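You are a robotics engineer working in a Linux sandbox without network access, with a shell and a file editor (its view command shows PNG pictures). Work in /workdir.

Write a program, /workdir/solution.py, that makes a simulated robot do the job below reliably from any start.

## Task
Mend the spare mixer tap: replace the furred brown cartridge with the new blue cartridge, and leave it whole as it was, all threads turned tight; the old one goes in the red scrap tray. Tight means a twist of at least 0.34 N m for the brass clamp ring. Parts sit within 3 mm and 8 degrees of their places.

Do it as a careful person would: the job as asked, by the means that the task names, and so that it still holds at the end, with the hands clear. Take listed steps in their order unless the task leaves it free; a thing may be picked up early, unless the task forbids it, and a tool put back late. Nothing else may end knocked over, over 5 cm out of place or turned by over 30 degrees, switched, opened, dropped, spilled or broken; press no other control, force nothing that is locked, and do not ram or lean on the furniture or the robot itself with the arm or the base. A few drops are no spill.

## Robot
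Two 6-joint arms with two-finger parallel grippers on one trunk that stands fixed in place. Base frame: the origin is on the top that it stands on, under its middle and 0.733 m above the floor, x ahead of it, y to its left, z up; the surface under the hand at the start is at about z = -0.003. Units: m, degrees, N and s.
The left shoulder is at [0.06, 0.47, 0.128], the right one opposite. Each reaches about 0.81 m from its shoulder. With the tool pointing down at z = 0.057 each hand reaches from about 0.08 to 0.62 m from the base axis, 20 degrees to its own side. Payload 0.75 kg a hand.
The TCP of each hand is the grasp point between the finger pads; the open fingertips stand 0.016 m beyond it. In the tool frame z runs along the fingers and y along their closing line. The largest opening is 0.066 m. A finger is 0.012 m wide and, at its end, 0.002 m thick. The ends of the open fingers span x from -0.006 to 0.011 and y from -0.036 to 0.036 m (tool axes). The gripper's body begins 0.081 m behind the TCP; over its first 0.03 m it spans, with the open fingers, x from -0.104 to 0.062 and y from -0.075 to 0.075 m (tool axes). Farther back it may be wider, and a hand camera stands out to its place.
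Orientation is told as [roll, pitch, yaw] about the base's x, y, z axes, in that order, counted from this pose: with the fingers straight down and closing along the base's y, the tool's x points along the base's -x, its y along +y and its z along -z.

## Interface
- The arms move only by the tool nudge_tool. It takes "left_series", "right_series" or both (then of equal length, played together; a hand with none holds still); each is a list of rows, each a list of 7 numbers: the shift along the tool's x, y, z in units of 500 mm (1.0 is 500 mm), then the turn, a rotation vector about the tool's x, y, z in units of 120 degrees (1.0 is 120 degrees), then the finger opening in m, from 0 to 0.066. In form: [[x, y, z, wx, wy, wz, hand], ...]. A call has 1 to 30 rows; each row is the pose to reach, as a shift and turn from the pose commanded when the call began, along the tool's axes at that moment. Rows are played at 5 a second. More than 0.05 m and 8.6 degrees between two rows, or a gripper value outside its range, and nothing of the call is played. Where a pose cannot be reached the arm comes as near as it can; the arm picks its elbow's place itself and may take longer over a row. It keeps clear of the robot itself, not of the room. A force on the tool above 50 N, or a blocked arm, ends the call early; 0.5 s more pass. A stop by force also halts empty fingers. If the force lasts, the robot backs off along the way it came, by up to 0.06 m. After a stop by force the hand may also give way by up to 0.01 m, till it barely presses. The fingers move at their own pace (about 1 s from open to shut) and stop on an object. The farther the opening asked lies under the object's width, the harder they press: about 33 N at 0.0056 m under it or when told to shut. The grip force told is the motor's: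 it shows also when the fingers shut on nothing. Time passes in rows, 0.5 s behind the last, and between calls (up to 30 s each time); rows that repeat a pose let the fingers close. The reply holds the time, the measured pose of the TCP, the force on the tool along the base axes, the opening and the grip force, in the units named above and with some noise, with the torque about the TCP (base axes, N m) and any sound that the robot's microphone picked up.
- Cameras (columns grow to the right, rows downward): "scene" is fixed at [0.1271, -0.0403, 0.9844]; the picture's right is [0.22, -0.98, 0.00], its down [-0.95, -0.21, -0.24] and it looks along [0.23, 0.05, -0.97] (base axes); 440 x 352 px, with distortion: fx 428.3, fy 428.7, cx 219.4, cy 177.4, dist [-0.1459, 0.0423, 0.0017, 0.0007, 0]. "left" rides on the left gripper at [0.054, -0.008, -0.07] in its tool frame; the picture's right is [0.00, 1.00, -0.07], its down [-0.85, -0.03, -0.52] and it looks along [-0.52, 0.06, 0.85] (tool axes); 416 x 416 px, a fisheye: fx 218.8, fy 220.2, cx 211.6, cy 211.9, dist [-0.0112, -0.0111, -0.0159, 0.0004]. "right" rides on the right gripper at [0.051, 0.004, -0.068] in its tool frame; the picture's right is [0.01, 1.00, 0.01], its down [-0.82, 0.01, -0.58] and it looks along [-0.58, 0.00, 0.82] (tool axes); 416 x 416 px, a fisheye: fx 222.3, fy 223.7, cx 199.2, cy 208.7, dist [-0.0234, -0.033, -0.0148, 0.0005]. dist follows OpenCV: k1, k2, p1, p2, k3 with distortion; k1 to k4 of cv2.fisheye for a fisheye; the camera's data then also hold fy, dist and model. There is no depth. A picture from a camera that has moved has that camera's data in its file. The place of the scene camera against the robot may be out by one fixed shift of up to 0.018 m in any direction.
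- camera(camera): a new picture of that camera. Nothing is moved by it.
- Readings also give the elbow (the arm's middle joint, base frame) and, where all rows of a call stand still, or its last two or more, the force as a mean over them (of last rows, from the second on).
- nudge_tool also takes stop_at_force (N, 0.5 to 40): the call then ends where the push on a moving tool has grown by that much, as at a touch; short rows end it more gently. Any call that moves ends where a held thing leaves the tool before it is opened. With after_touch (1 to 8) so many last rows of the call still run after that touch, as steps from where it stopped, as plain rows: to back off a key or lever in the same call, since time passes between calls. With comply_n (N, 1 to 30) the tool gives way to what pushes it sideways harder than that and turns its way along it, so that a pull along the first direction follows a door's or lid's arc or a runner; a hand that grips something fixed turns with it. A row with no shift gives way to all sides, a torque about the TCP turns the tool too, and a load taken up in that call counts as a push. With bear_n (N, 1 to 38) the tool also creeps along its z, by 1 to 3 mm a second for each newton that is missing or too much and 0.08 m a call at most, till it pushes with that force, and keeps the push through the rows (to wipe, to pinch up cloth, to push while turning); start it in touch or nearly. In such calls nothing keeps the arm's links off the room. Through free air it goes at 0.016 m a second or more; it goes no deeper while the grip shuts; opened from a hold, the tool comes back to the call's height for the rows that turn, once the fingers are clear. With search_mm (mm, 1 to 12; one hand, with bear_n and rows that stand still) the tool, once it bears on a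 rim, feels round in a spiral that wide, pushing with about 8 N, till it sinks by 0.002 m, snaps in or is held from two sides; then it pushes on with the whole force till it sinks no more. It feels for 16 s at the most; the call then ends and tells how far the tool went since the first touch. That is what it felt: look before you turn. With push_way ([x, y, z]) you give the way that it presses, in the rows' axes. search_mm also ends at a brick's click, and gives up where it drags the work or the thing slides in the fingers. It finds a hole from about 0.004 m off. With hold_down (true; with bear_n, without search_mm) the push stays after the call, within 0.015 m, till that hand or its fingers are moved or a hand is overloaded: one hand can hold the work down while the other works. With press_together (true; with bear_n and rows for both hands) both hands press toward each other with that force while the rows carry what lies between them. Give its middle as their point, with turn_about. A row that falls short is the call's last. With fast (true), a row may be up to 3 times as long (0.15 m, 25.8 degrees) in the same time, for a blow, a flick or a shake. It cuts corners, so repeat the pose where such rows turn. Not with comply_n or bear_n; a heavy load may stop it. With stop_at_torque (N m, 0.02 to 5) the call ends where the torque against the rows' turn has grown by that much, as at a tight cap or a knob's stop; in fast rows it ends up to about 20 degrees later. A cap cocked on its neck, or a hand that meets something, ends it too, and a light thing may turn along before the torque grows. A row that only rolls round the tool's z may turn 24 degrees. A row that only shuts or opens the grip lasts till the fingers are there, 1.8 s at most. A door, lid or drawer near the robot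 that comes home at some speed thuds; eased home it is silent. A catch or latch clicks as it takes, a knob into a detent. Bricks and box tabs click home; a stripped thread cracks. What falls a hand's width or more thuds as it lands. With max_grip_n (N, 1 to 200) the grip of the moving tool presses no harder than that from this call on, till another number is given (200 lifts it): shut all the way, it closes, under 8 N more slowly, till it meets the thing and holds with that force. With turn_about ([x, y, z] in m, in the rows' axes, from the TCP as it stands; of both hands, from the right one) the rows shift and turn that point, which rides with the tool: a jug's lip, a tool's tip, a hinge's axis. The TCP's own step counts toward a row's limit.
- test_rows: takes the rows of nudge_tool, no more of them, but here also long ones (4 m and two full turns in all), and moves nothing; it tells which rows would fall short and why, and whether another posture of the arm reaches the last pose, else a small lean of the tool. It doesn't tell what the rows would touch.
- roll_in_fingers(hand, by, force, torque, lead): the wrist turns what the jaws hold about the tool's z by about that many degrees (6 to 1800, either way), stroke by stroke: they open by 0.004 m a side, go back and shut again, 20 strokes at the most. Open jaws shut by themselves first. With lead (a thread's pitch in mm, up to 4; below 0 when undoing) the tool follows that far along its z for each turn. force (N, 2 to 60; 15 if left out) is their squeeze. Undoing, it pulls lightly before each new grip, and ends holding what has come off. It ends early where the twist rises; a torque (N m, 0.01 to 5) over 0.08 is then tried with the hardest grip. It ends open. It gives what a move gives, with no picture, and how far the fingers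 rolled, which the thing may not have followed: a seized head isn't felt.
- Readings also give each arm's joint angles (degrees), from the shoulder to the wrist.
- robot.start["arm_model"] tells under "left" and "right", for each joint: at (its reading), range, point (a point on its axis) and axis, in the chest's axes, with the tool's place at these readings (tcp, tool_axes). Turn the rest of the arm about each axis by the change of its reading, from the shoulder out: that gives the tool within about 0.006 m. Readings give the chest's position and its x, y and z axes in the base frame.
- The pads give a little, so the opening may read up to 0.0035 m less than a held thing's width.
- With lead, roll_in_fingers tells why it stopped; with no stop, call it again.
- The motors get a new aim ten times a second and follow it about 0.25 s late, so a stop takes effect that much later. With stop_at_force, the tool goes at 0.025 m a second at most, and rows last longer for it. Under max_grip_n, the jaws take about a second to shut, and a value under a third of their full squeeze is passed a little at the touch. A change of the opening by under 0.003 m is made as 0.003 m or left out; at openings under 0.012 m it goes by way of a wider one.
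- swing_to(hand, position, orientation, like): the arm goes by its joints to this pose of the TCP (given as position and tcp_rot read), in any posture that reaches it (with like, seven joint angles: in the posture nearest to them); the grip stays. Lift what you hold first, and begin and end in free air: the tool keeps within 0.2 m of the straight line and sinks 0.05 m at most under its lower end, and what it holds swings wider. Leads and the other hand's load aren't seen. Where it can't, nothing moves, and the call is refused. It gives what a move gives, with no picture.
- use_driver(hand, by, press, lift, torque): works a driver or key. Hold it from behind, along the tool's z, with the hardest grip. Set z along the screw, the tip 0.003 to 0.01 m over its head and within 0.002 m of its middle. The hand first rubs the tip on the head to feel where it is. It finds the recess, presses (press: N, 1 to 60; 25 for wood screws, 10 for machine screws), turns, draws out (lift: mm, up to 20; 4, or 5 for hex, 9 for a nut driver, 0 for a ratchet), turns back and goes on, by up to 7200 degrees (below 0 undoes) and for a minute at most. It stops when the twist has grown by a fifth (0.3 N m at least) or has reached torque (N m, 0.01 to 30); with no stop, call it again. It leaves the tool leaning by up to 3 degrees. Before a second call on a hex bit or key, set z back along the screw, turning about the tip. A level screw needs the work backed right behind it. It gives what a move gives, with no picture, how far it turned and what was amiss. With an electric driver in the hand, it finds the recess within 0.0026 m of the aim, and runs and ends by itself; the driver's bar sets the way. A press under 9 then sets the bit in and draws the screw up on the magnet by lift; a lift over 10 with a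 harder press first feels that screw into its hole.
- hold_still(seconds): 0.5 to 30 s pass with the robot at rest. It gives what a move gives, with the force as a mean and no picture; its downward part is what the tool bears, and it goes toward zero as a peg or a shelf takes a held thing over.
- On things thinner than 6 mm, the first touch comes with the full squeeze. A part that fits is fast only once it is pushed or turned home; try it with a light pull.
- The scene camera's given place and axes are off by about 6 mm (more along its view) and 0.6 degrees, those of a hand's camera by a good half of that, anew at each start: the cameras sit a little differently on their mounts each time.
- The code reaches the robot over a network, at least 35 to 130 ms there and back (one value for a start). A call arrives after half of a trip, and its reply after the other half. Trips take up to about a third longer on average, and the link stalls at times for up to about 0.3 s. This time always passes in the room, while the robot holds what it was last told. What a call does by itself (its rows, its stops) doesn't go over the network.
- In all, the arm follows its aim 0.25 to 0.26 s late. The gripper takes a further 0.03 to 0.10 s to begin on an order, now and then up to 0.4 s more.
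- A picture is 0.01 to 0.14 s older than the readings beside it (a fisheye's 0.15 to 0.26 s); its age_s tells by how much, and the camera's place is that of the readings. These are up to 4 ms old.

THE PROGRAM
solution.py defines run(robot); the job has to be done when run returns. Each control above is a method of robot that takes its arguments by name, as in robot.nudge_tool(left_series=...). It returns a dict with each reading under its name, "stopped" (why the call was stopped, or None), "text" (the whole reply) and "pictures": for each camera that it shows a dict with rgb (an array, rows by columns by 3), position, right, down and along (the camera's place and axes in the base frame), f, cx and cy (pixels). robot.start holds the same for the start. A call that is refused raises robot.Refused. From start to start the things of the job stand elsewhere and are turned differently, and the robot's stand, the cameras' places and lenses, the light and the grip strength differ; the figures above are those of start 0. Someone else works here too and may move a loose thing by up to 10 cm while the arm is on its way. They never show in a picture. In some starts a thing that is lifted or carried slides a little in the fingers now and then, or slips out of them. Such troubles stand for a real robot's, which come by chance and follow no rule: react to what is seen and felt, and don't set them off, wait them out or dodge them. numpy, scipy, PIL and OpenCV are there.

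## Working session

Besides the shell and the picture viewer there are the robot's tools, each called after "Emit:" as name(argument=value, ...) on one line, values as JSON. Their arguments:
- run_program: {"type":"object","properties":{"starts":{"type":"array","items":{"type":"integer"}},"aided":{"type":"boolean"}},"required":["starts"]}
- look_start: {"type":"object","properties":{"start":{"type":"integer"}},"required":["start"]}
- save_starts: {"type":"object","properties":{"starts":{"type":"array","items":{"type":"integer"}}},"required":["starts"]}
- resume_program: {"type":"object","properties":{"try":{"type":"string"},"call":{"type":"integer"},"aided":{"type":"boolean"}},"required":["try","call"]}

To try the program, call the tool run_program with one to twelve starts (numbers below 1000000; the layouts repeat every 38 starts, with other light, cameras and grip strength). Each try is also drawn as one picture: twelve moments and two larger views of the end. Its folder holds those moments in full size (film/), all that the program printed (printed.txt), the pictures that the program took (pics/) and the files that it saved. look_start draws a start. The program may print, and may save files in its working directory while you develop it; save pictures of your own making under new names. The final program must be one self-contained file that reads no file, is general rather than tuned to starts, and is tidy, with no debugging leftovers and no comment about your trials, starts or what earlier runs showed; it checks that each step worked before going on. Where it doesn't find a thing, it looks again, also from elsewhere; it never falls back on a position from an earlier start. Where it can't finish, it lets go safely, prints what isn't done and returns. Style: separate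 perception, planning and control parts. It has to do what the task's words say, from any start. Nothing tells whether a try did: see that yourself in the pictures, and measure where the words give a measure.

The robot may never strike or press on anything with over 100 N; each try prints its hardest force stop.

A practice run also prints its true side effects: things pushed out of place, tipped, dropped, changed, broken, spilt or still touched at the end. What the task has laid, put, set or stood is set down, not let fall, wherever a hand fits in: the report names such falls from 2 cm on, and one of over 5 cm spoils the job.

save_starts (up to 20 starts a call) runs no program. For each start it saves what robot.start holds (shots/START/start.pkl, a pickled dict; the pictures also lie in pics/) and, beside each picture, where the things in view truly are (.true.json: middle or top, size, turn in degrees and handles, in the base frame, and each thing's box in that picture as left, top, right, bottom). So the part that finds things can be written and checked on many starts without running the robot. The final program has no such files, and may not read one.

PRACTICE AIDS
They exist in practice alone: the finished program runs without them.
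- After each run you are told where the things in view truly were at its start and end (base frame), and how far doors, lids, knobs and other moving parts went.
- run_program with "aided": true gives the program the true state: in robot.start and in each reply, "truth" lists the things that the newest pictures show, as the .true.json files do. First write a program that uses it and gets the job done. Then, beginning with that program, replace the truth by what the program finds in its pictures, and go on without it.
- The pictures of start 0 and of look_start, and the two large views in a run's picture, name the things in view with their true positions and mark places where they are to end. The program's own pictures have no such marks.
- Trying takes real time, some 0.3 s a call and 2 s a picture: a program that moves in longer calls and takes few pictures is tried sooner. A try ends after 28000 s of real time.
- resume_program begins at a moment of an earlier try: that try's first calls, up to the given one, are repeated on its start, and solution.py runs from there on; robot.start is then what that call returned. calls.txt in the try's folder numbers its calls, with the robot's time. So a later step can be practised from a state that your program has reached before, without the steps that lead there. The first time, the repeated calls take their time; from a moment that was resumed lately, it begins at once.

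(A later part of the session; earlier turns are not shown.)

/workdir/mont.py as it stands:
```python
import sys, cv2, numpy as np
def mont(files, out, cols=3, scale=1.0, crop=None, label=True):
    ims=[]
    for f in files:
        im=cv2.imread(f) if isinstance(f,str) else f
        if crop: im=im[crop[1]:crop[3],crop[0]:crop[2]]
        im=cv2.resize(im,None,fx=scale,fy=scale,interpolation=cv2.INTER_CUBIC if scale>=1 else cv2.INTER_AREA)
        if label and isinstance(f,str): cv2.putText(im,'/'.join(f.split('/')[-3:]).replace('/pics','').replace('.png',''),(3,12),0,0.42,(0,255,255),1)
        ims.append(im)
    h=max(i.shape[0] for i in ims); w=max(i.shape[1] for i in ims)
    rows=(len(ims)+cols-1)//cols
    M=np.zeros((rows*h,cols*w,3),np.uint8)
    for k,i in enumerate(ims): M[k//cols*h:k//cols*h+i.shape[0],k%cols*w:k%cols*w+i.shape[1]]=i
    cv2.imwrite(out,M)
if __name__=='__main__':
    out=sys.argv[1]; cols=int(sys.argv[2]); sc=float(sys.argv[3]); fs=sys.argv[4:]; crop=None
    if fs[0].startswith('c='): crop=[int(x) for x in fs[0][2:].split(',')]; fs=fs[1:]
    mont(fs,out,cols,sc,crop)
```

```bash
cd /workdir; python3 mont.py v/a.png 4 1 shots/{0..5}/pics/000_{left,right}.png
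python3 - <<'E'
import json,pickle,numpy as np
np.set_printoptions(precision=3,suppress=True,linewidth=200)
for s in range(40):
    d=pickle.load(open(f'shots/{s}/start.pkl','rb'))
    T={}
    for c in ['scene','left','right']:
        for t in json.load(open(f'/workdir/shots/{s}/pics/000_{c}.true.json'))['things']:
            if 'centre' in t: T[t['name']]=t
    P=d['pictures']
    print(s,'L',d['left_position'],d['left_tcp_rot'],'R',d['right_position'],d['right_tcp_rot'],'cam',P['scene']['position'],P['scene']['f'],P['scene']['rgb'].shape,P['left']['f'],P['left']['model'],P['left']['rgb'].shape)
    print('     cover',T['chrome cover']['centre'],T['chrome cover']['size'],'yaw',T['spare mixer tap']['yaw'],T['tap lever']['yaw'],T['chrome cover']['yaw'],'cart',T['new blue cartridge']['centre'],T['new blue cartridge']['tilt'],'tray',T['red scrap tray']['centre'], d['arm_model']['left']['point'][1], set(T)-{'chrome cover','spare mixer tap','tap lever','new blue cartridge','red scrap tray','mixer work board','mixer tap leaflet'})
E
```

```text
0 L [0.3037, 0.1828, 0.2973] [0.6, 0.5, -0.1] R [0.2769, -0.0879, 0.2969] [-0.8, 0.4, -0.1] cam [ 0.127 -0.04   0.984] 428.3 (352, 440, 3) 218.8 fisheye (416, 416, 3)
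     cover [0.375, 0.047, 0.105] [0.055, 0.055, 0.036] yaw -85.0 -85.0 -85.0 cart [0.331, 0.169, 0.041] 0 tray [0.425, -0.164, 0.019] [0.06, 0.47, 0.0] set()
1 L [0.2645, 0.1205, 0.2904] [0.6, 0.3, 0.0] R [0.2711, -0.1031, 0.2902] [-0.6, 0.2, 0.0] cam [0.059 0.076 0.962] 406.4 (352, 440, 3) 216.3 fisheye (416, 416, 3)
     cover [0.364, -0.015, 0.098] [0.054, 0.054, 0.036] yaw -96.0 -96.0 -96.0 cart [0.302, 0.168, 0.035] 0 tray [0.405, -0.226, 0.012] [0.06, 0.47, 0.0] set()
2 L [0.309, 0.1744, 0.2966] [0.5, 0.4, 0.0] R [0.2998, -0.4698, 0.3254] [0.0, 0.4, 0.1] cam [ 0.016 -0.155  1.029] 314.8 (352, 440, 3) 211.8 fisheye (416, 416, 3)
     cover [0.327, 0.063, 0.102] [0.056, 0.056, 0.037] yaw -89.0 -89.0 -89.0 cart [0.305, 0.251, 0.038] 0 tray [0.329, -0.144, 0.015] [0.06, 0.47, 0.0] set()
3 L [0.2709, 0.1062, 0.2901] [0.6, 0.3, 0.1] R [0.3094, -0.1722, 0.2899] [-0.6, 0.5, 0.0] cam [-0.03  -0.222  1.283] 428.3 (352, 440, 3) 227.9 fisheye (416, 416, 3)
     cover [0.374, -0.015, 0.098] [0.053, 0.053, 0.035] yaw -97.0 -97.0 -97.0 cart [0.438, 0.096, 0.037] 0 tray [0.429, -0.218, 0.015] [0.06, 0.47, 0.0] set()
4 L [0.2802, 0.0773, 0.3051] [0.5, 0.4, -0.1] R [0.2653, -0.1174, 0.3051] [-0.6, 0.3, 0.0] cam [-0.192 -0.347  0.794] 432.5 (352, 440, 3) 212.2 fisheye (416, 416, 3)
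     cover [0.312, -0.012, 0.109] [0.058, 0.058, 0.038] yaw -115.0 -115.0 -115.0 cart [0.447, 0.139, 0.042] 0 tray [0.279, -0.259, 0.016] [0.06, 0.47, 0.0] set()
5 L [0.3084, 0.1762, 0.302] [0.5, 0.4, 0.0] R [0.2831, -0.0666, 0.3016] [-0.5, 0.2, -0.1] cam [-1.275 -1.894  1.141] 432.5 (352, 440, 3) 214.6 fisheye (416, 416, 3)
     cover [0.32, 0.059, 0.107] [0.057, 0.057, 0.037] yaw -89.0 -89.0 -89.0 cart [0.386, 0.253, 0.042] 0 tray [0.356, -0.174, 0.018] [0.06, 0.47, 0.0] set()
6 L [0.2634, 0.1234, 0.2993] [0.7, 0.4, 0.0] R [0.265, -0.118, 0.3] [-0.5, 0.2, -0.1] cam [ 0.11  -0.807  0.365] 432.5 (352, 440, 3) 212.9 fisheye (416, 416, 3)
     cover [0.335, 0.003, 0.104] [0.058, 0.058, 0.038] yaw -93.0 -93.0 -93.0 cart [0.443, 0.14, 0.037] 0 tray [0.373, -0.23, 0.011] [0.06, 0.47, 0.0] set()
7 L [0.2678, 0.1127, 0.2916] [0.6, 0.3, 0.0] R [0.2649, -0.1197, 0.3199] [-0.6, 0.1, 0.0] cam [ 0.187 -0.608  0.689] 401.8 (352, 440, 3) 219.7 fisheye (416, 416, 3)
     cover [0.369, 0.012, 0.1] [0.053, 0.053, 0.035] yaw -79.0 -79.0 -79.0 cart [0.324, 0.188, 0.039] 0 tray [0.422, -0.178, 0.017] [0.06, 0.47, 0.0] set()
8 L [0.2797, 0.0794, 0.295] [0.8, 0.4, 0.0] R [0.3069, -0.177, 0.3296] [-0.6, 0.5, 0.0] cam [0.063 0.426 0.792] 441.2 (352, 440, 3) 214.0 fisheye (416, 416, 3)
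     cover [0.289, -0.048, 0.102] [0.057, 0.057, 0.037] yaw -111.0 -111.0 -111.0 cart [0.399, 0.103, 0.037] 0 tray [0.267, -0.282, 0.013] [0.06, 0.47, 0.0] set()
9 L [0.3136, 0.1653, 0.2943] [0.6, 0.4, 0.0] R [0.2744, -0.0947, 0.2938] [-0.6, 0.3, 0.0] cam [-0.139  0.347  0.775] 428.3 (352, 440, 3) 225.8 fisheye (416, 416, 3)
     cover [0.318, 0.02, 0.1] [0.056, 0.056, 0.037] yaw -105.0 -105.0 -105.0 cart [0.43, 0.238, 0.034] 0 tray [0.375, -0.163, 0.011] [0.06, 0.47, 0.0] set()
10 L [0.2671, 0.1152, 0.3014] [0.4, 0.2, 0.0] R [0.2694, -0.1076, 0.2998] [-0.6, 0.5, 0.1] cam [0.08  0.03  0.989] 390.1 (352, 440, 3) 218.9 fisheye (416, 416, 3)
     cover [0.356, -0.021, 0.107] [0.056, 0.056, 0.037] yaw -88.0 -88.0 -88.0 cart [0.287, 0.196, 0.042] 0 tray [0.411, -0.227, 0.018] [0.06, 0.47, 0.0] set()
11 L [0.2942, 0.1981, 0.2904] [0.5, 0.4, -0.1] R [0.2787, -0.0832, 0.289] [-0.7, 0.4, 0.0] cam [ 0.156 -0.02   0.958] 436.9 (352, 440, 3) 221.7 fisheye (416, 416, 3)
     cover [0.377, 0.1, 0.098] [0.053, 0.053, 0.035] yaw -89.0 -89.0 -89.0 cart [0.484, 0.183, 0.037] 0 tray [0.395, -0.136, 0.015] [0.06, 0.47, 0.0] set()
12 L [0.2749, 0.2244, 0.3003] [0.5, 0.4, 0.1] R [0.3003, -0.47, 0.3262] [0.0, 0.3, 0.2] cam [ 0.054 -0.072  1.113] 343.3 (352, 440, 3) 206.2 fisheye (416, 416, 3)
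     cover [0.347, 0.142, 0.105] [0.058, 0.058, 0.038] yaw -72.0 -72.0 -72.0 cart [0.307, 0.253, 0.038] 0 tray [0.386, -0.083, 0.013] [0.06, 0.47, 0.0] set()
13 L [0.2697, 0.1075, 0.3013] [0.7, 0.3, 0.0] R [0.2588, -0.1309, 0.3017] [-0.5, 0.4, 0.1] cam [-0.233 -0.291  0.688] 419.8 (352, 440, 3) 210.2 fisheye (416, 416, 3)
     cover [0.353, 0.006, 0.107] [0.058, 0.058, 0.038] yaw -95.0 -95.0 -95.0 cart [0.457, 0.16, 0.04] 0 tray [0.324, -0.199, 0.015] [0.06, 0.47, 0.0] set()
14 L [0.2848, 0.0586, 0.2894] [0.7, 0.4, 0.0] R [0.328, -0.2603, 0.2901] [-0.5, 0.6, 0.0] cam [-0.088 -0.325  1.262] 428.3 (352, 440, 3) 225.4 fisheye (416, 416, 3)
     cover [0.328, -0.078, 0.097] [0.055, 0.055, 0.036] yaw -87.0 -87.0 -87.0 cart [0.423, 0.055, 0.033] 0 tray [0.363, -0.269, 0.009] [0.06, 0.47, 0.0] set()
15 L [0.2801, 0.0764, 0.2907] [0.7, 0.3, -0.1] R [0.3294, -0.2585, 0.2916] [-0.5, 0.4, 0.1] cam [ 0.176 -0.328  0.966] 365.4 (352, 440, 3) 217.4 fisheye (416, 416, 3)
     cover [0.397, -0.087, 0.099] [0.053, 0.053, 0.035] yaw -75.0 -75.0 -75.0 cart [0.361, 0.101, 0.038] 0 tray [0.443, -0.309, 0.015] [0.06, 0.47, 0.0] set()
16 L [0.2786, 0.0814, 0.2843] [0.7, 0.4, 0.0] R [0.2746, -0.0942, 0.2806] [-0.7, 0.4, 0.1] cam [0.15  0.505 0.733] 445.6 (352, 440, 3) 213.0 fisheye (416, 416, 3)
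     cover [0.355, 0.0, 0.088] [0.05, 0.05, 0.033] yaw -93.0 -93.0 -93.0 cart [0.462, 0.153, 0.03] 0 tray [0.353, -0.212, 0.01] [0.06, 0.47, 0.0] set()
17 L [0.3176, 0.1578, 0.2873] [0.5, 0.4, 0.0] R [0.318, -0.1568, 0.2868] [-0.5, 0.4, 0.1] cam [ 0.049 -0.152  0.963] 422.4 (352, 440, 3) 211.3 fisheye (416, 416, 3)
     cover [0.338, 0.024, 0.095] [0.053, 0.053, 0.035] yaw -87.0 -87.0 -87.0 cart [0.299, 0.148, 0.034] 0 tray [0.356, -0.209, 0.013] [0.06, 0.47, 0.0] set()
18 L [0.2808, 0.073, 0.2882] [0.6, 0.3, 0.0] R [0.299, -0.1907, 0.3165] [-0.4, 0.3, 0.0] cam [0.049 0.101 0.961] 414.5 (352, 440, 3) 224.3 fisheye (416, 416, 3)
     cover [0.293, -0.04, 0.096] [0.054, 0.054, 0.036] yaw -118.0 -118.0 -118.0 cart [0.3, 0.159, 0.034] 0 tray [0.279, -0.233, 0.011] [0.06, 0.47, 0.0] set()
19 L [0.282, 0.0707, 0.2865] [0.6, 0.3, -0.1] R [0.323, -0.1461, 0.2864] [-0.6, 0.5, 0.0] cam [ 0.029 -0.1    0.943] 428.3 (352, 440, 3) 216.8 fisheye (416, 416, 3)
     cover [0.384, -0.014, 0.095] [0.054, 0.054, 0.035] yaw -106.0 -106.0 -106.0 cart [0.319, 0.125, 0.033] 0 tray [0.407, -0.27, 0.01] [0.06, 0.47, 0.0] set()
20 L [0.3075, 0.1762, 0.2974] [0.6, 0.5, -0.1] R [0.3965, -0.4697, 0.2917] [-0.1, 0.7, 0.3] cam [-0.012 -0.622  0.862] 436.8 (352, 440, 3) 221.1 fisheye (416, 416, 3)
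     cover [0.331, 0.031, 0.104] [0.055, 0.055, 0.036] yaw -80.0 -80.0 -80.0 cart [0.421, 0.176, 0.041] 0 tray [0.384, -0.162, 0.018] [0.06, 0.47, 0.0] set()
21 L [0.2776, 0.0865, 0.3111] [0.6, 0.3, 0.0] R [0.2905, -0.2036, 0.2892] [-0.5, 0.4, 0.0] cam [0.06  0.023 0.941] 424.0 (352, 440, 3) 222.6 fisheye (416, 416, 3)
     cover [0.38, -0.051, 0.097] [0.054, 0.054, 0.035] yaw -84.0 -84.0 -84.0 cart [0.366, 0.099, 0.034] 0 tray [0.379, -0.269, 0.012] [0.06, 0.47, 0.0] set()
22 L [0.3293, 0.3034, 0.3025] [0.4, 0.4, 0.0] R [0.285, -0.0573, 0.3003] [-0.8, 0.3, 0.0] cam [0.086 0.213 0.959] 436.9 (352, 440, 3) 208.6 fisheye (416, 416, 3)
     cover [0.372, 0.137, 0.107] [0.056, 0.056, 0.037] yaw -82.0 -82.0 -82.0 cart [0.462, 0.138, 0.043] 0 tray [0.342, -0.118, 0.019] [0.06, 0.47, 0.0] set()
23 L [0.3183, 0.157, 0.289] [0.6, 0.4, 0.0] R [0.2772, -0.0865, 0.2889] [-0.6, 0.5, 0.0] cam [-0.172  0.861  1.362] 436.9 (352, 440, 3) 215.4 fisheye (416, 416, 3)
     cover [0.349, 0.013, 0.099] [0.051, 0.051, 0.034] yaw -108.0 -108.0 -108.0 cart [0.348, 0.143, 0.041] 0 tray [0.339, -0.183, 0.019] [0.06, 0.47, 0.0] set()
24 L [0.2573, 0.1345, 0.3011] [0.6, 0.3, 0.0] R [0.2685, -0.1099, 0.3016] [-0.5, 0.2, 0.1] cam [ 0.141 -0.158  0.983] 418.8 (352, 440, 3) 219.5 fisheye (416, 416, 3)
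     cover [0.395, 0.018, 0.106] [0.058, 0.058, 0.038] yaw -88.0 -88.0 -88.0 cart [0.367, 0.198, 0.039] 0 tray [0.445, -0.213, 0.013] [0.06, 0.47, 0.0] set()
25 L [0.2926, 0.1996, 0.2845] [0.4, 0.4, 0.0] R [0.2852, -0.0573, 0.2825] [-0.7, 0.4, 0.0] cam [ 0.004 -0.257  1.262] 432.5 (352, 440, 3) 206.8 fisheye (416, 416, 3)
     cover [0.313, 0.072, 0.094] [0.051, 0.051, 0.033] yaw -97.0 -97.0 -97.0 cart [0.252, 0.194, 0.035] 0 tray [0.403, -0.129, 0.014] [0.06, 0.47, 0.0] set()
26 L [0.3061, 0.1789, 0.3026] [0.5, 0.4, 0.0] R [0.2697, -0.1066, 0.301] [-0.6, 0.4, 0.0] cam [ 0.097 -0.072  0.978] 424.0 (352, 440, 3) 211.4 fisheye (416, 416, 3)
     cover [0.327, 0.02, 0.108] [0.056, 0.056, 0.037] yaw -71.0 -71.0 -71.0 cart [0.344, 0.19, 0.044] 0 tray [0.4, -0.217, 0.021] [0.06, 0.47, 0.0] set()
27 L [0.2627, 0.1246, 0.295] [0.6, 0.2, 0.0] R [0.2712, -0.1039, 0.2936] [-0.6, 0.3, 0.0] cam [0.184 0.618 0.675] 428.3 (352, 440, 3) 217.3 fisheye (416, 416, 3)
     cover [0.337, 0.024, 0.102] [0.054, 0.054, 0.036] yaw -108.0 -108.0 -108.0 cart [0.378, 0.203, 0.039] 0 tray [0.368, -0.167, 0.017] [0.06, 0.47, 0.0] set()
28 L [0.397, 0.4704, 0.2796] [-0.1, 0.5, -0.1] R [0.329, -0.2589, 0.2844] [-0.4, 0.5, -0.1] cam [-0.12  -0.331  0.938] 371.3 (352, 440, 3) 230.2 fisheye (416, 416, 3)
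     cover [0.304, -0.1, 0.094] [0.051, 0.051, 0.034] yaw -97.0 -97.0 -97.0 cart [0.289, 0.103, 0.034] 0 tray [0.315, -0.307, 0.013] [0.06, 0.47, 0.0] {'pyjama basket', 'blue pyjama top'}
29 L [0.3183, 0.1565, 0.2896] [0.5, 0.5, -0.1] R [0.2797, -0.0767, 0.2892] [-0.7, 0.4, 0.0] cam [ 0.157 -0.036  0.987] 394.3 (352, 440, 3) 208.3 fisheye (416, 416, 3)
     cover [0.389, 0.037, 0.099] [0.052, 0.052, 0.034] yaw -90.0 -90.0 -90.0 cart [0.313, 0.23, 0.039] 0 tray [0.416, -0.164, 0.018] [0.06, 0.47, 0.0] set()
30 L [0.3964, 0.4696, 0.2929] [0.1, 0.6, 0.1] R [0.3421, -0.3283, 0.2964] [-0.2, 0.6, 0.2] cam [ 0.076 -0.018  1.097] 350.6 (352, 440, 3) 200.3 fisheye (416, 416, 3)
     cover [0.342, -0.128, 0.102] [0.056, 0.056, 0.037] yaw -103.0 -103.0 -103.0 cart [0.433, 0.104, 0.037] 0 tray [0.331, -0.321, 0.014] [0.06, 0.47, 0.0] {'pyjama basket', 'blue pyjama top'}
31 L [0.3049, 0.1815, 0.2861] [0.6, 0.4, -0.1] R [0.2687, -0.1095, 0.286] [-0.6, 0.3, 0.0] cam [ 0.076 -0.091  0.906] 450.1 (352, 440, 3) 217.3 fisheye (416, 416, 3)
     cover [0.376, 0.061, 0.095] [0.053, 0.053, 0.035] yaw -109.0 -109.0 -109.0 cart [0.488, 0.084, 0.033] 0 tray [0.371, -0.141, 0.012] [0.06, 0.47, 0.0] set()
32 L [0.2768, 0.0896, 0.2846] [0.6, 0.5, 0.0] R [0.2724, -0.0986, 0.2846] [-0.6, 0.3, 0.0] cam [-0.307 -0.549  0.427] 436.9 (352, 440, 3) 225.4 fisheye (416, 416, 3)
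     cover [0.309, 0.011, 0.095] [0.051, 0.051, 0.034] yaw -91.0 -91.0 -91.0 cart [0.378, 0.132, 0.036] 0 tray [0.31, -0.249, 0.016] [0.06, 0.47, 0.0] set()
33 L [0.272, 0.1018, 0.2889] [0.8, 0.4, -0.1] R [0.2685, -0.1111, 0.2899] [-0.6, 0.3, 0.0] cam [-0.755  1.35   1.324] 445.6 (352, 440, 3) 214.4 fisheye (416, 416, 3)
     cover [0.321, 0.007, 0.098] [0.053, 0.053, 0.035] yaw -104.0 -104.0 -104.0 cart [0.43, 0.192, 0.037] 0 tray [0.323, -0.213, 0.014] [0.06, 0.47, 0.0] set()
34 L [0.2804, 0.0764, 0.3003] [0.7, 0.3, -0.1] R [0.2683, -0.1107, 0.3003] [-0.6, 0.3, 0.0] cam [-0.316 -0.524  0.462] 428.3 (352, 440, 3) 223.8 fisheye (416, 416, 3)
     cover [0.325, -0.008, 0.105] [0.058, 0.058, 0.038] yaw -104.0 -104.0 -104.0 cart [0.303, 0.155, 0.038] 0 tray [0.333, -0.214, 0.012] [0.06, 0.47, 0.0] set()
35 L [0.3009, 0.1887, 0.302] [0.5, 0.3, -0.1] R [0.2728, -0.1002, 0.3007] [-0.7, 0.3, 0.0] cam [0.043 0.026 0.979] 432.5 (352, 440, 3) 226.8 fisheye (416, 416, 3)
     cover [0.305, 0.045, 0.106] [0.058, 0.058, 0.038] yaw -92.0 -92.0 -92.0 cart [0.395, 0.168, 0.039] 0 tray [0.348, -0.182, 0.014] [0.06, 0.47, 0.0] set()
36 L [0.3016, 0.1861, 0.2847] [0.6, 0.5, -0.1] R [0.2804, -0.0754, 0.2842] [-0.7, 0.4, 0.0] cam [ 0.135 -0.081  0.929] 423.8 (352, 440, 3) 212.4 fisheye (416, 416, 3)
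     cover [0.356, 0.064, 0.095] [0.051, 0.051, 0.033] yaw -95.0 -95.0 -95.0 cart [0.347, 0.223, 0.037] 0 tray [0.421, -0.128, 0.015] [0.06, 0.47, 0.0] set()
37 L [0.3055, 0.179, 0.3008] [0.5, 0.6, -0.1] R [0.2788, -0.0797, 0.3003] [-0.7, 0.4, 0.0] cam [-0.294 -0.361  0.619] 419.8 (352, 440, 3) 225.3 fisheye (416, 416, 3)
     cover [0.327, 0.052, 0.107] [0.056, 0.056, 0.037] yaw -96.0 -96.0 -96.0 cart [0.435, 0.161, 0.043] 0 tray [0.307, -0.167, 0.019] [0.06, 0.47, 0.0] set()
38 L [0.3041, 0.1819, 0.2973] [0.6, 0.5, -0.1] R [0.2796, -0.0797, 0.2971] [-0.8, 0.4, -0.1] cam [0.125 0.154 0.971] 426.5 (352, 440, 3) 205.9 fisheye (416, 416, 3)
     cover [0.375, 0.047, 0.105] [0.055, 0.055, 0.036] yaw -85.0 -85.0 -85.0 cart [0.331, 0.169, 0.041] 0 tray [0.425, -0.164, 0.019] [0.06, 0.47, 0.0] set()
39 L [0.2699, 0.1074, 0.2899] [0.6, 0.3, 0.0] R [0.2685, -0.1092, 0.2902] [-0.6, 0.2, 0.0] cam [ 0.105 -0.021  0.985] 405.5 (352, 440, 3) 216.1 fisheye (416, 416, 3)
     cover [0.364, -0.015, 0.098] [0.054, 0.054, 0.036] yaw -96.0 -96.0 -96.0 cart [0.302, 0.168, 0.035] 0 tray [0.406, -0.226, 0.012] [0.06, 0.47, 0.0] set()
```

View /workdir/v/a.png

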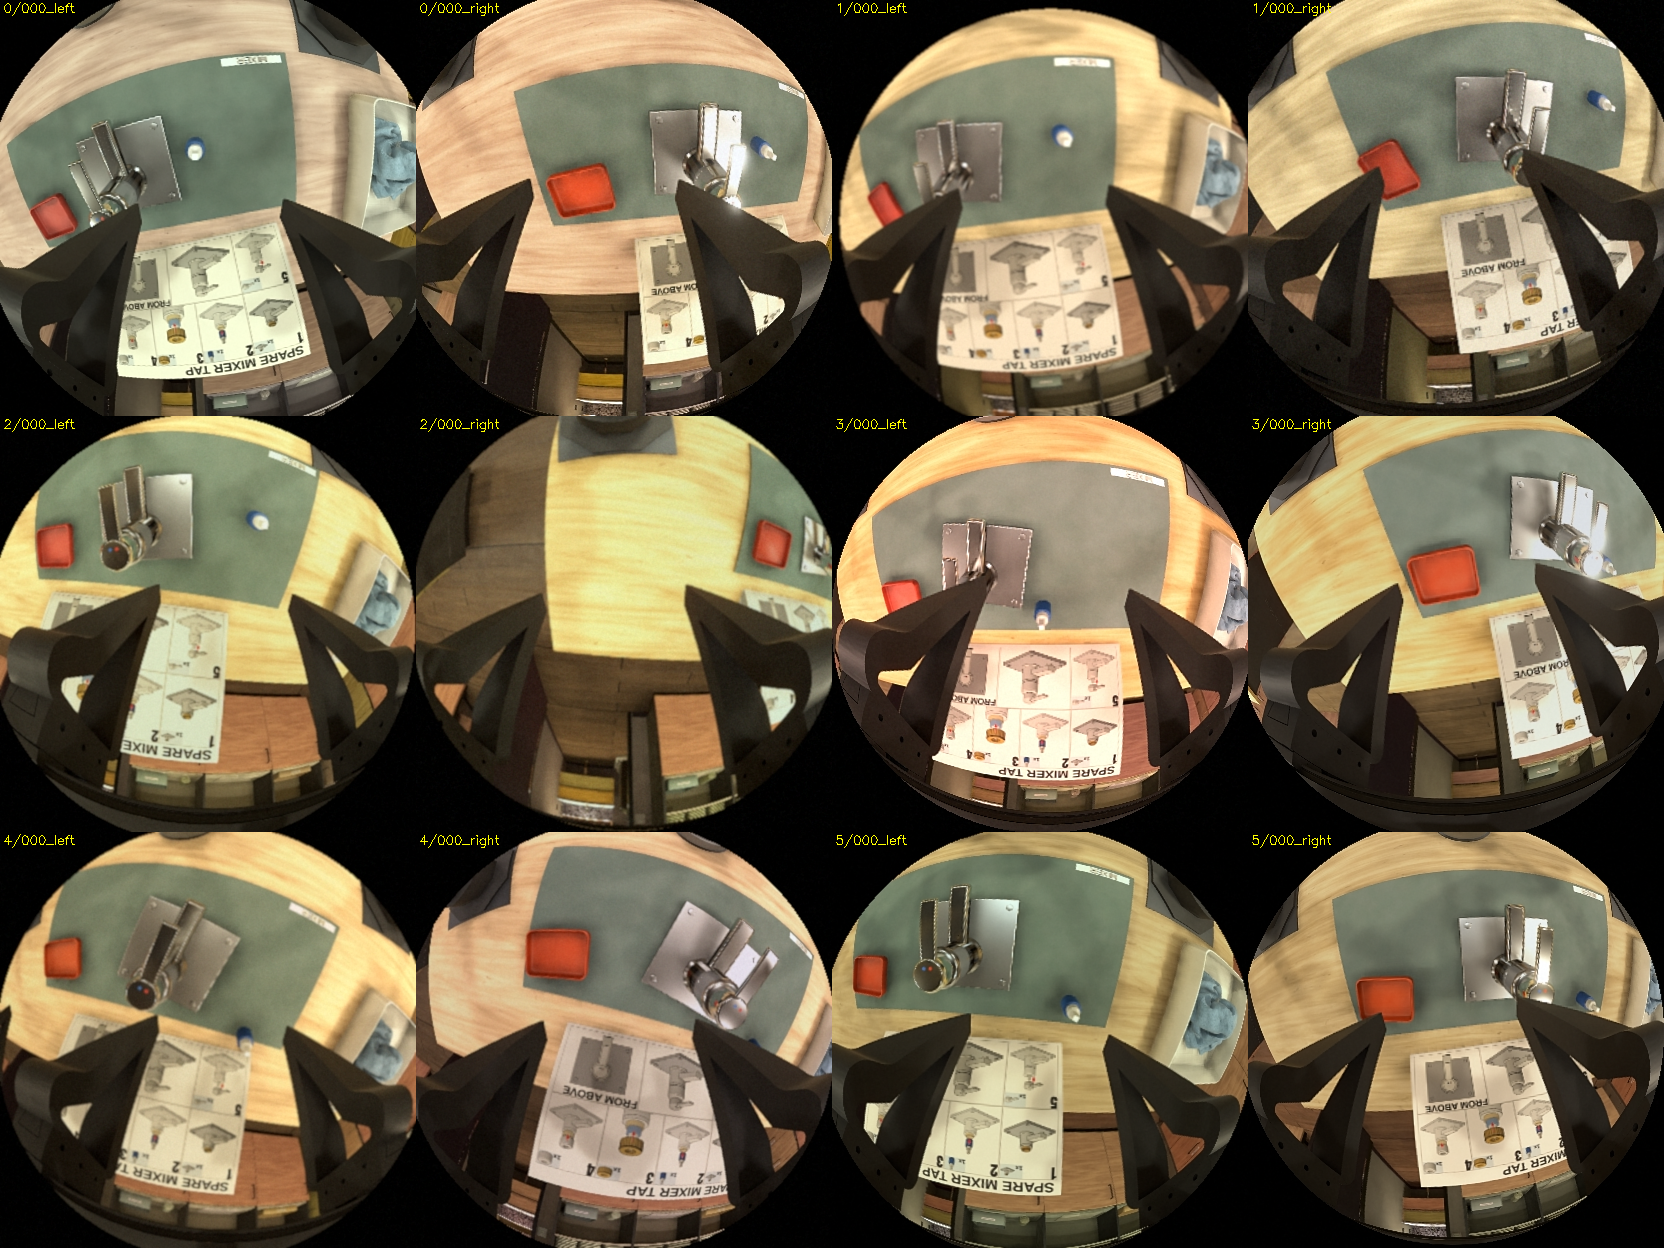

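```bash
cd /workdir; mkdir -p dev; cat > dev/base.py <<'E'
import numpy as np, cv2, pickle, time
from scipy.spatial.transform import Rotation as Rot
np.set_printoptions(precision=4, suppress=True, linewidth=200)
DOWN = np.diag([-1.0, 1.0, -1.0])
def rpy2R(rpy): return Rot.from_euler('xyz', rpy, degrees=True).as_matrix() @ DOWN
def R2rpy(R): return Rot.from_matrix(R @ DOWN).as_euler('xyz', degrees=True)
LOG=[]
class Arm:
    def __init__(s, robot, side):
        s.robot=robot; s.side=side; s.r=robot.start
        s.cp=s.p.copy(); s.cR=s.R.copy(); s.g=0.066
    @property
    def p(s): return np.array(s.r[s.side+'_position'])
    @property
    def R(s): return rpy2R(s.r[s.side+'_tcp_rot'])
    @property
    def F(s): return np.array(s.r[s.side+'_contact_force'])
    @property
    def w(s): return s.r[s.side+'_gripper_width']
    def show(s,tag=''):
        r=s.r; k=s.side
        extra=[l for l in r['text'].split('\n') if not l.startswith(('left_','right_','chest','time'))]
        print(f"{tag} t={r['time']} p={s.p} cmd={s.cp} rot={r[k+'_tcp_rot']} F={r[k+'_contact_force']} T={r[k+'_ft_torque']} w={s.w} gf={r[k+'_grip_force']} stop={r['stopped']} {extra}")
    def rows(s, poses):
        return [list(s.cR.T@(p-s.cp)/0.5)+list(Rot.from_matrix(s.cR.T@R).as_rotvec(degrees=True)/120)+[g] for p,R,g in poses]
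    def play(s, poses, **kw):
        rows=[[float(x) for x in r] for r in s.rows(poses)]
        s.r=s.robot.nudge_tool(**{s.side+'_series':rows},**kw)
        s.cp,s.cR,s.g=poses[-1]
        return s.r
    def move(s,p=None,R=None,g=None,step=0.03,hold=0,**kw):
        p=s.cp if p is None else np.array(p,float); R=s.cR if R is None else R; g=s.g if g is None else g
        rv=Rot.from_matrix(R@s.cR.T).as_rotvec()
        n=int(max(1,np.ceil(np.linalg.norm(p-s.cp)/step),np.ceil(np.degrees(np.linalg.norm(rv))/8)))
        poses=[(s.cp+(p-s.cp)*k/n,Rot.from_rotvec(rv*k/n).as_matrix()@s.cR,g) for k in range(1,n+1)]
        poses+=[poses[-1]]*hold
        for i in range(0,len(poses),30):
            r=s.play(poses[i:i+30],**kw)
            if r['stopped']: break
        return r
    def pic(s,tag,cam=None):
        cam=cam or s.side
        r=s.robot.camera(camera=cam); s.r=r
        LOG.append((tag,cam,r)); pickle.dump(LOG,open('log.pkl','wb'))
        return r['pictures'][cam]
def truth(r):
    return {t['name']:t for t in r['truth'] if 'centre' in t} if isinstance(r['truth'],list) else r['truth']
E
cat > dev/e1.py <<'E'
def run(robot):
    print([a for a in dir(robot) if not a.startswith('_')])
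    print(robot.start['truth'])
    L=Arm(robot,'left'); R=Arm(robot,'right')
    r=R.move([0.25,-0.3,0.3],rpy2R([0,0,0])); print(r['text'], r.keys(), r['pictures'].keys())
    L.move([0.40,0.17,0.25],rpy2R([0,-20,0])); L.show(); L.pic('leaf1')
    print(L.r['text'], L.r.keys())
    L.move([0.50,0.22,0.21],rpy2R([0,-25,0])); L.show(); L.pic('leaf2')
    L.move([0.51,0.12,0.21],rpy2R([0,-25,0])); L.show(); L.pic('leaf3')
    L.move([0.52,0.03,0.21],rpy2R([0,-25,0])); L.show(); L.pic('leaf4')
    L.move([0.40,0.10,0.26],rpy2R([0,0,0])); L.show()
    L.move([0.375,0.047,0.26],rpy2R([0,0,0])); L.show(); L.pic('tap1')
    L.move([0.375,0.047,0.20],rpy2R([0,0,0])); L.show(); L.pic('tap2')
    L.move([0.375,0.047,0.20],rpy2R([0,0,-50])); L.show(); L.pic('tap3')
    L.move([0.375,0.047,0.20],rpy2R([0,0,-85])); L.show(); L.pic('tap4')
    L.move([0.375,0.10,0.20],rpy2R([0,0,-85])); L.show(); 
    L.move([0.375,0.12,0.13],rpy2R([0,-20,-85])); L.show(); L.pic('tap5'); L.pic('sc','scene')
E
cat dev/base.py dev/e1.py > solution.py
```

```text
(no output)
```

Emit:
run_program(starts=[0], aided=true)

```text
start 0: the program ran to its end; ended at 18 s after 22 calls; force stops 0; side effects: none; picture: runs/003_start0/film.png
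truly, at the start (base frame, m): new blue cartridge middle [0.331, 0.169, 0.041], turned -8.0 degrees; chrome cover middle [0.375, 0.047, 0.105], turned -85.0 degrees; tap lever middle [0.343, 0.045, 0.146], turned -85.0 degrees; red scrap tray top [0.425, -0.164, 0.011], turned 101.0 degrees; spare mixer tap middle [0.344, 0.045, 0.053], turned -85.0 degrees; red scrap tray middle [0.425, -0.164, 0.019], turned 101.0 degrees; mixer work board middle [0.345, 0.045, 0.002], turned -85.0 degrees; mixer tap leaflet middle [0.62, 0.137, 0.12], turned -82.0 degrees
truly, at the end (base frame, m): new blue cartridge middle [0.331, 0.169, 0.041], turned -8.0 degrees; chrome cover middle [0.375, 0.047, 0.105], turned -85.0 degrees; tap lever middle [0.343, 0.045, 0.146], turned -85.0 degrees; furred brown cartridge middle [0.375, 0.047, 0.113], turned -85.0 degrees; red scrap tray top [0.425, -0.164, 0.011], turned 101.0 degrees; spare mixer tap middle [0.344, 0.045, 0.053], turned -85.0 degrees; mixer work board middle [0.345, 0.045, 0.002], turned -85.0 degrees; mixer tap leaflet middle [0.62, 0.137, 0.12], turned -82.0 degrees; red scrap tray middle [0.425, -0.164, 0.019], turned 101.0 degrees
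19.9, -0.1] F=[2.1, -2.8, 7.6] T=[0.18, 0.33, 0.06] w=0.0659 gf=0.1 stop=None ["left joints allow a turn about the tool's z of: [220.0, -120.0]"]
taken dict_keys(['stopped', 'text', 'taken', 'truth', 'pictures'])
 t=5.0 p=[0.4977 0.2231 0.2125] cmd=[0.5  0.22 0.21] rot=[-0.1, -24.8, 0.1] F=[-9.2, 5.2, -1.0] T=[0.24, 0.31, 0.1] w=0.0659 gf=0.0 stop=None ["left joints allow a turn about the tool's z of: [210.0, -130.0]"]
 t=6.5 p=[0.5095 0.122  0.2111] cmd=[0.51 0.12 0.21] rot=[0.1, -24.8, -0.3] F=[-17.6, 18.4, -10.1] T=[-0.26, -0.23, -0.18] w=0.0659 gf=0.1 stop=None ["left joints allow a turn about the tool's z of: [220.0, -130.0]"]
 t=7.8 p=[0.5157 0.0709 0.2107] cmd=[0.52 0.03 0.21] rot=[-0.3, -24.9, 0.1] F=[-8.1, 10.4, -3.8] T=[-0.29, -0.19, -0.13] w=0.0659 gf=0.1 stop=None ['left hand out of reach, approached as far as the arm can: row 3 (row 3: the arm is stretched; short by 0.017 m and 0.0 degrees)', "left joints allow a turn about the tool's z of: [210.0, -130.0]"]
 t=9.5 p=[0.3982 0.1354 0.2486] cmd=[0.4  0.1  0.26] rot=[0.7, 0.1, -0.4] F=[18.3, -17.7, 9.5] T=[-0.22, -0.31, 0.01] w=0.0659 gf=0.1 stop=None ["left joints allow a turn about the tool's z of: [220.0, -130.0]"]
 t=10.4 p=[0.3691 0.0865 0.2612] cmd=[0.375 0.047 0.26 ] rot=[0.0, -0.4, -0.3] F=[-17.0, 20.6, -16.4] T=[-0.27, -0.21, -0.05] w=0.0659 gf=0.0 stop=None ["left joints allow a turn about the tool's z of: [220.0, -120.0]"]
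 t=11.5 p=[0.3716 0.0823 0.1869] cmd=[0.375 0.047 0.2  ] rot=[1.3, 0.8, -0.2] F=[17.2, -22.4, 6.6] T=[0.29, 0.14, -0.05] w=0.0659 gf=0.0 stop=None ["left joints allow a turn about the tool's z of: [220.0, -120.0]"]
 t=13.5 p=[0.3704 0.0845 0.1877] cmd=[0.375 0.047 0.2  ] rot=[0.0, 1.5, -49.7] F=[-5.6, 7.1, -10.5] T=[-0.35, -0.25, 0.04] w=0.0659 gf=0.0 stop=None ["left joints allow a turn about the tool's z of: [170.0, -170.0]"]
 t=15.3 p=[0.3714 0.0842 0.1873] cmd=[0.375 0.047 0.2  ] rot=[-0.7, 1.1, -84.8] F=[2.8, -5.1, -2.6] T=[-0.3, -0.2, 0.06] w=0.0659 gf=0.1 stop=None ["left joints allow a turn about the tool's z of: [140.0, -210.0]"]
 t=16.3 p=[0.3722 0.1356 0.1907] cmd=[0.375 0.1   0.2  ] rot=[-0.8, 1.1, -84.9] F=[15.3, -15.8, 6.7] T=[0.28, 0.22, 0.01] w=0.0659 gf=0.1 stop=None ["left joints allow a turn about the tool's z of: [130.0, -210.0]"]
 t=17.5 p=[0.3721 0.1569 0.1239] cmd=[0.375 0.12  0.13 ] rot=[-0.7, -19.0, -85.0] F=[13.0, -10.9, 1.3] T=[0.18, 0.22, -0.09] w=0.0659 gf=0.1 stop=None ["left joints allow a turn about the tool's z of: [120.0, -230.0]"]
```

```bash
cd /workdir; ls -R runs/003_start0 | head -60; head -c 5000 runs/003_start0/printed.txt; cat runs/003_start0/calls.txt | cut -c1-200 | head -8;  python3 mont.py v/a.png 3 1.4 $(ls runs/003_start0/pics/*left.png | tail -9)
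```

```text
runs/003_start0:
calls.txt
film
film.png
log.pkl
pics
printed.txt
solution.py

runs/003_start0/film:
00_0s.png
01_0s.png
02_5s.png
03_5s.png
04_10s.png
05_10s.png
06_16s.png
07_16s.png
08_18s.png
09_18s.png
10_18s.png
11_18s.png

runs/003_start0/pics:
000_left.json
000_left.png
000_right.json
000_right.png
000_scene.json
000_scene.png
003_left.json
003_left.png
005_left.json
005_left.png
008_left.json
008_left.png
010_left.json
010_left.png
014_left.json
014_left.png
016_left.json
016_left.png
018_left.json
018_left.png
020_left.json
020_left.png
024_left.json
024_left.png
025_scene.json
025_scene.png
['Refused', 'start']
[{'name': 'new blue cartridge', 'centre': [0.331, 0.169, 0.041], 'size': [0.031, 0.031, 0.069], 'yaw': -8.0, 'tilt': 0, 'foot_top_z': [0.007, 0.075]}, {'name': 'chrome cover', 'centre': [0.375, 0.047, 0.105], 'size': [0.055, 0.055, 0.036], 'yaw': -85.0, 'tilt': 0, 'foot_top_z': [0.087, 0.123]}, {'name': 'tap lever', 'centre': [0.343, 0.045, 0.146], 'size': [0.043, 0.107, 0.032], 'yaw': -85.0, 'tilt': 0, 'foot_top_z': [0.129, 0.162]}, {'name': 'red scrap tray', 'top': [0.425, -0.164, 0.011], 'size': [0.102, 0.078], 'yaw': 101.0}, {'name': 'spare mixer tap', 'centre': [0.344, 0.045, 0.053], 'size': [0.164, 0.174, 0.092], 'yaw': -85.0, 'tilt': 0, 'foot_top_z': [0.007, 0.099]}, {'name': 'red scrap tray', 'centre': [0.425, -0.164, 0.019], 'size': [0.112, 0.088, 0.024], 'yaw': 101.0, 'tilt': 0, 'foot_top_z': [0.007, 0.03]}, {'name': 'mixer work board', 'centre': [0.345, 0.045, 0.002], 'size': [0.601, 0.29, 0.009], 'yaw': -85.0, 'tilt': 0, 'foot_top_z': [-0.003, 0.007]}, {'name': 'mixer tap leaflet', 'centre': [0.62, 0.137, 0.12], 'size': [0.389, 0.178, 0.246], 'yaw': -82.0, 'tilt': 0, 'foot_top_z': [-0.003, 0.243]}]
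time: 2.2
left_position: [0.3036, 0.1829, 0.2973]
left_tcp_rot: [0.6, 0.5, -0.1]
left_contact_force: [-2.3, 1.5, -2.2]
left_ft_torque: [-0.06, -0.12, 0.01]
left_gripper_width: 0.0659
left_grip_force: 0.0
left_joint angles: [49.7, 5.8, 0.0, 69.4, 0.0, 105.6, 49.5]
left_elbow: [0.1181, 0.402, 0.421]
right_position: [0.2517, -0.3015, 0.2991]
right_tcp_rot: [0.3, 0.0, 0.3]
right_contact_force: [8.7, 9.1, 7.5]
right_ft_torque: [0.13, -0.31, -0.06]
right_gripper_width: 0.0659
right_grip_force: 0.2
right_joint angles: [41.1, -18.3, 0.0, 95.3, 0.3, 102.8, 40.8]
right_elbow: [0.0319, -0.495, 0.4321]
right joints allow a turn about the tool's z of: [130.0, -210.0]
chest position: [-0.0001, 0.0002, 0.1278]
chest axes: [[1.0, 0.0, 0.0], [0.0, 1.0, 0.0], [0.0, 0.0, 1.0]] dict_keys(['stopped', 'text', 'time', 'left_position', 'left_tcp_rot', 'left_contact_force', 'left_ft_torque', 'left_gripper_width', 'left_grip_force', 'left_joint angles', 'left_elbow', 'right_position', 'right_tcp_rot', 'right_contact_force', 'right_ft_torque', 'right_gripper_width', 'right_grip_force', 'right_joint angles', 'right_elbow', "right joints allow a turn about the tool's z of", 'chest position', 'chest axes', 'truth', 'pictures']) dict_keys([])
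 t=3.5 p=[0.3975 0.1697 0.2568] cmd=[0.4  0.17 0.25] rot=[-0.7, -19.9, -0.1] F=[2.1, -2.8, 7.6] T=[0.18, 0.33, 0.06] w=0.0659 gf=0.1 stop=None ["left joints allow a turn about the tool's z of: [220.0, -120.0]"]
taken dict_keys(['stopped', 'text', 'taken', 'truth', 'pictures'])
 t=5.0 p=[0.4977 0.2231 0.2125] cmd=[0.5  0.22 0.21] rot=[-0.1, -24.8, 0.1] F=[-9.2, 5.2, -1.0] T=[0.24, 0.31, 0.1] w=0.0659 gf=0.0 stop=None ["left joints allow a turn about the tool's z of: [210.0, -130.0]"]
 t=6.5 p=[0.5095 0.122  0.2111] cmd=[0.51 0.12 0.21] rot=[0.1, -24.8, -0.3] F=[-17.6, 18.4, -10.1] T=[-0.26, -0.23, -0.18] w=0.0659 gf=0.1 stop=None ["left joints allow a turn about the tool's z of: [220.0, -130.0]"]
 t=7.8 p=[0.5157 0.0709 0.2107] cmd=[0.52 0.03 0.21] rot=[-0.3, -24.9, 0.1] F=[-8.1, 10.4, -3.8] T=[-0.29, -0.19, -0.13] w=0.0659 gf=0.1 stop=None ['left hand out of reach, approached as far as the arm can: row 3 (row 3: the arm is stretched; short by 0.017 m and 0.0 degrees)', "left joints allow a turn about the tool's z of: [210.0, -130.0]"]
 t=9.5 p=[0.3982 0.1354 0.2486] cmd=[0.4  0.1  0.26] rot=[0.7, 0.1, -0.4] F=[18.3, -17.7, 9.5] T=[-0.22, -0.31, 0.01] w=0.0659 gf=0.1 stop=None ["left joints allow a turn about the tool's z of: [220.0, -130.0]"]
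 t=10.4 p=[0.3691 0.0865 0.2612] cmd=[0.375 0.047 0.26 ] rot=[0.0, -0.4, -0.3] F=[-17.0, 20.6, -16.4] T=[-0.27, -0.21, -0.05] w=0.0659 gf=0.0 stop=None ["left joints allow a turn about the tool's z of: [220.0, -120.0]"]
 t=11.5 p=[0.3716 0.0823 0.1869] cmd=[0.375 0.047 0.2  ] rot=[1.3, 0.8, -0.2] F=[17.2, -22.4, 6.6] T=[0.29, 0.14, -0.05] w=0.0659 gf=0.0 stop=None ["left joints allow a turn about the tool's z of: [220.0, -120.0]"]
 t=13.5 p=[0.3704 0.0845 0.1877] cmd=[0.375 0.047 0.2  ] rot=[0.0, 1.5, -49.7] F=[-5.6, 7.1, -10.5] T=[-0.35, -0.25, 0.04] w=0.0659 gf=0.0 stop=None ["left joints allow a turn about the tool's z of: [170.0, -170.0]"]
 t=15.3 p=[0.3714 0.0842 0.1873] cmd=[0.375 0.047 0.2  ] rot=[-0.7, 1.1, -84.8] F=[2.8, -5.1, -2.6] T=[-0.3, -0.2, 0.06] w=0.0659 gf=0.1 stop=None ["left joints allow a turn about the tool's z of: [140.0, -210.0]"]
 t=16.3 p=[0.3722 0.1356 0.1907] cmd=[0.375 0.1   0.2  ] rot=[-0.8, 1.1, -84.9] F=[15.3, -15.8, 6.7] T=[0.28, 0.22, 0.01] w=0.0659 gf=0.1 stop=None ["left joints allow a turn about the tool's z of: [130.0, -210.0]"]
 t=17.5 p=[0.3721 0.1569 0.1239] cmd=[0.375 0.12  0.13 ] rot=[-0.7, -19.0, -85.0] F=[13.0, -10.9, 1.3] T=[0.18, 0.22, -0.09] w=0.0659 gf=0.1 stop=None ["left joints allow a turn about the tool's z of: [120.0, -230.0]"]
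1 2.2 s nudge_tool
2 3.5 s nudge_tool
3 3.6 s camera
4 5.0 s nudge_tool
5 5.1 s camera
6 6.5 s nudge_tool
7 6.6 s camera
8 7.8 s nudge_tool
```

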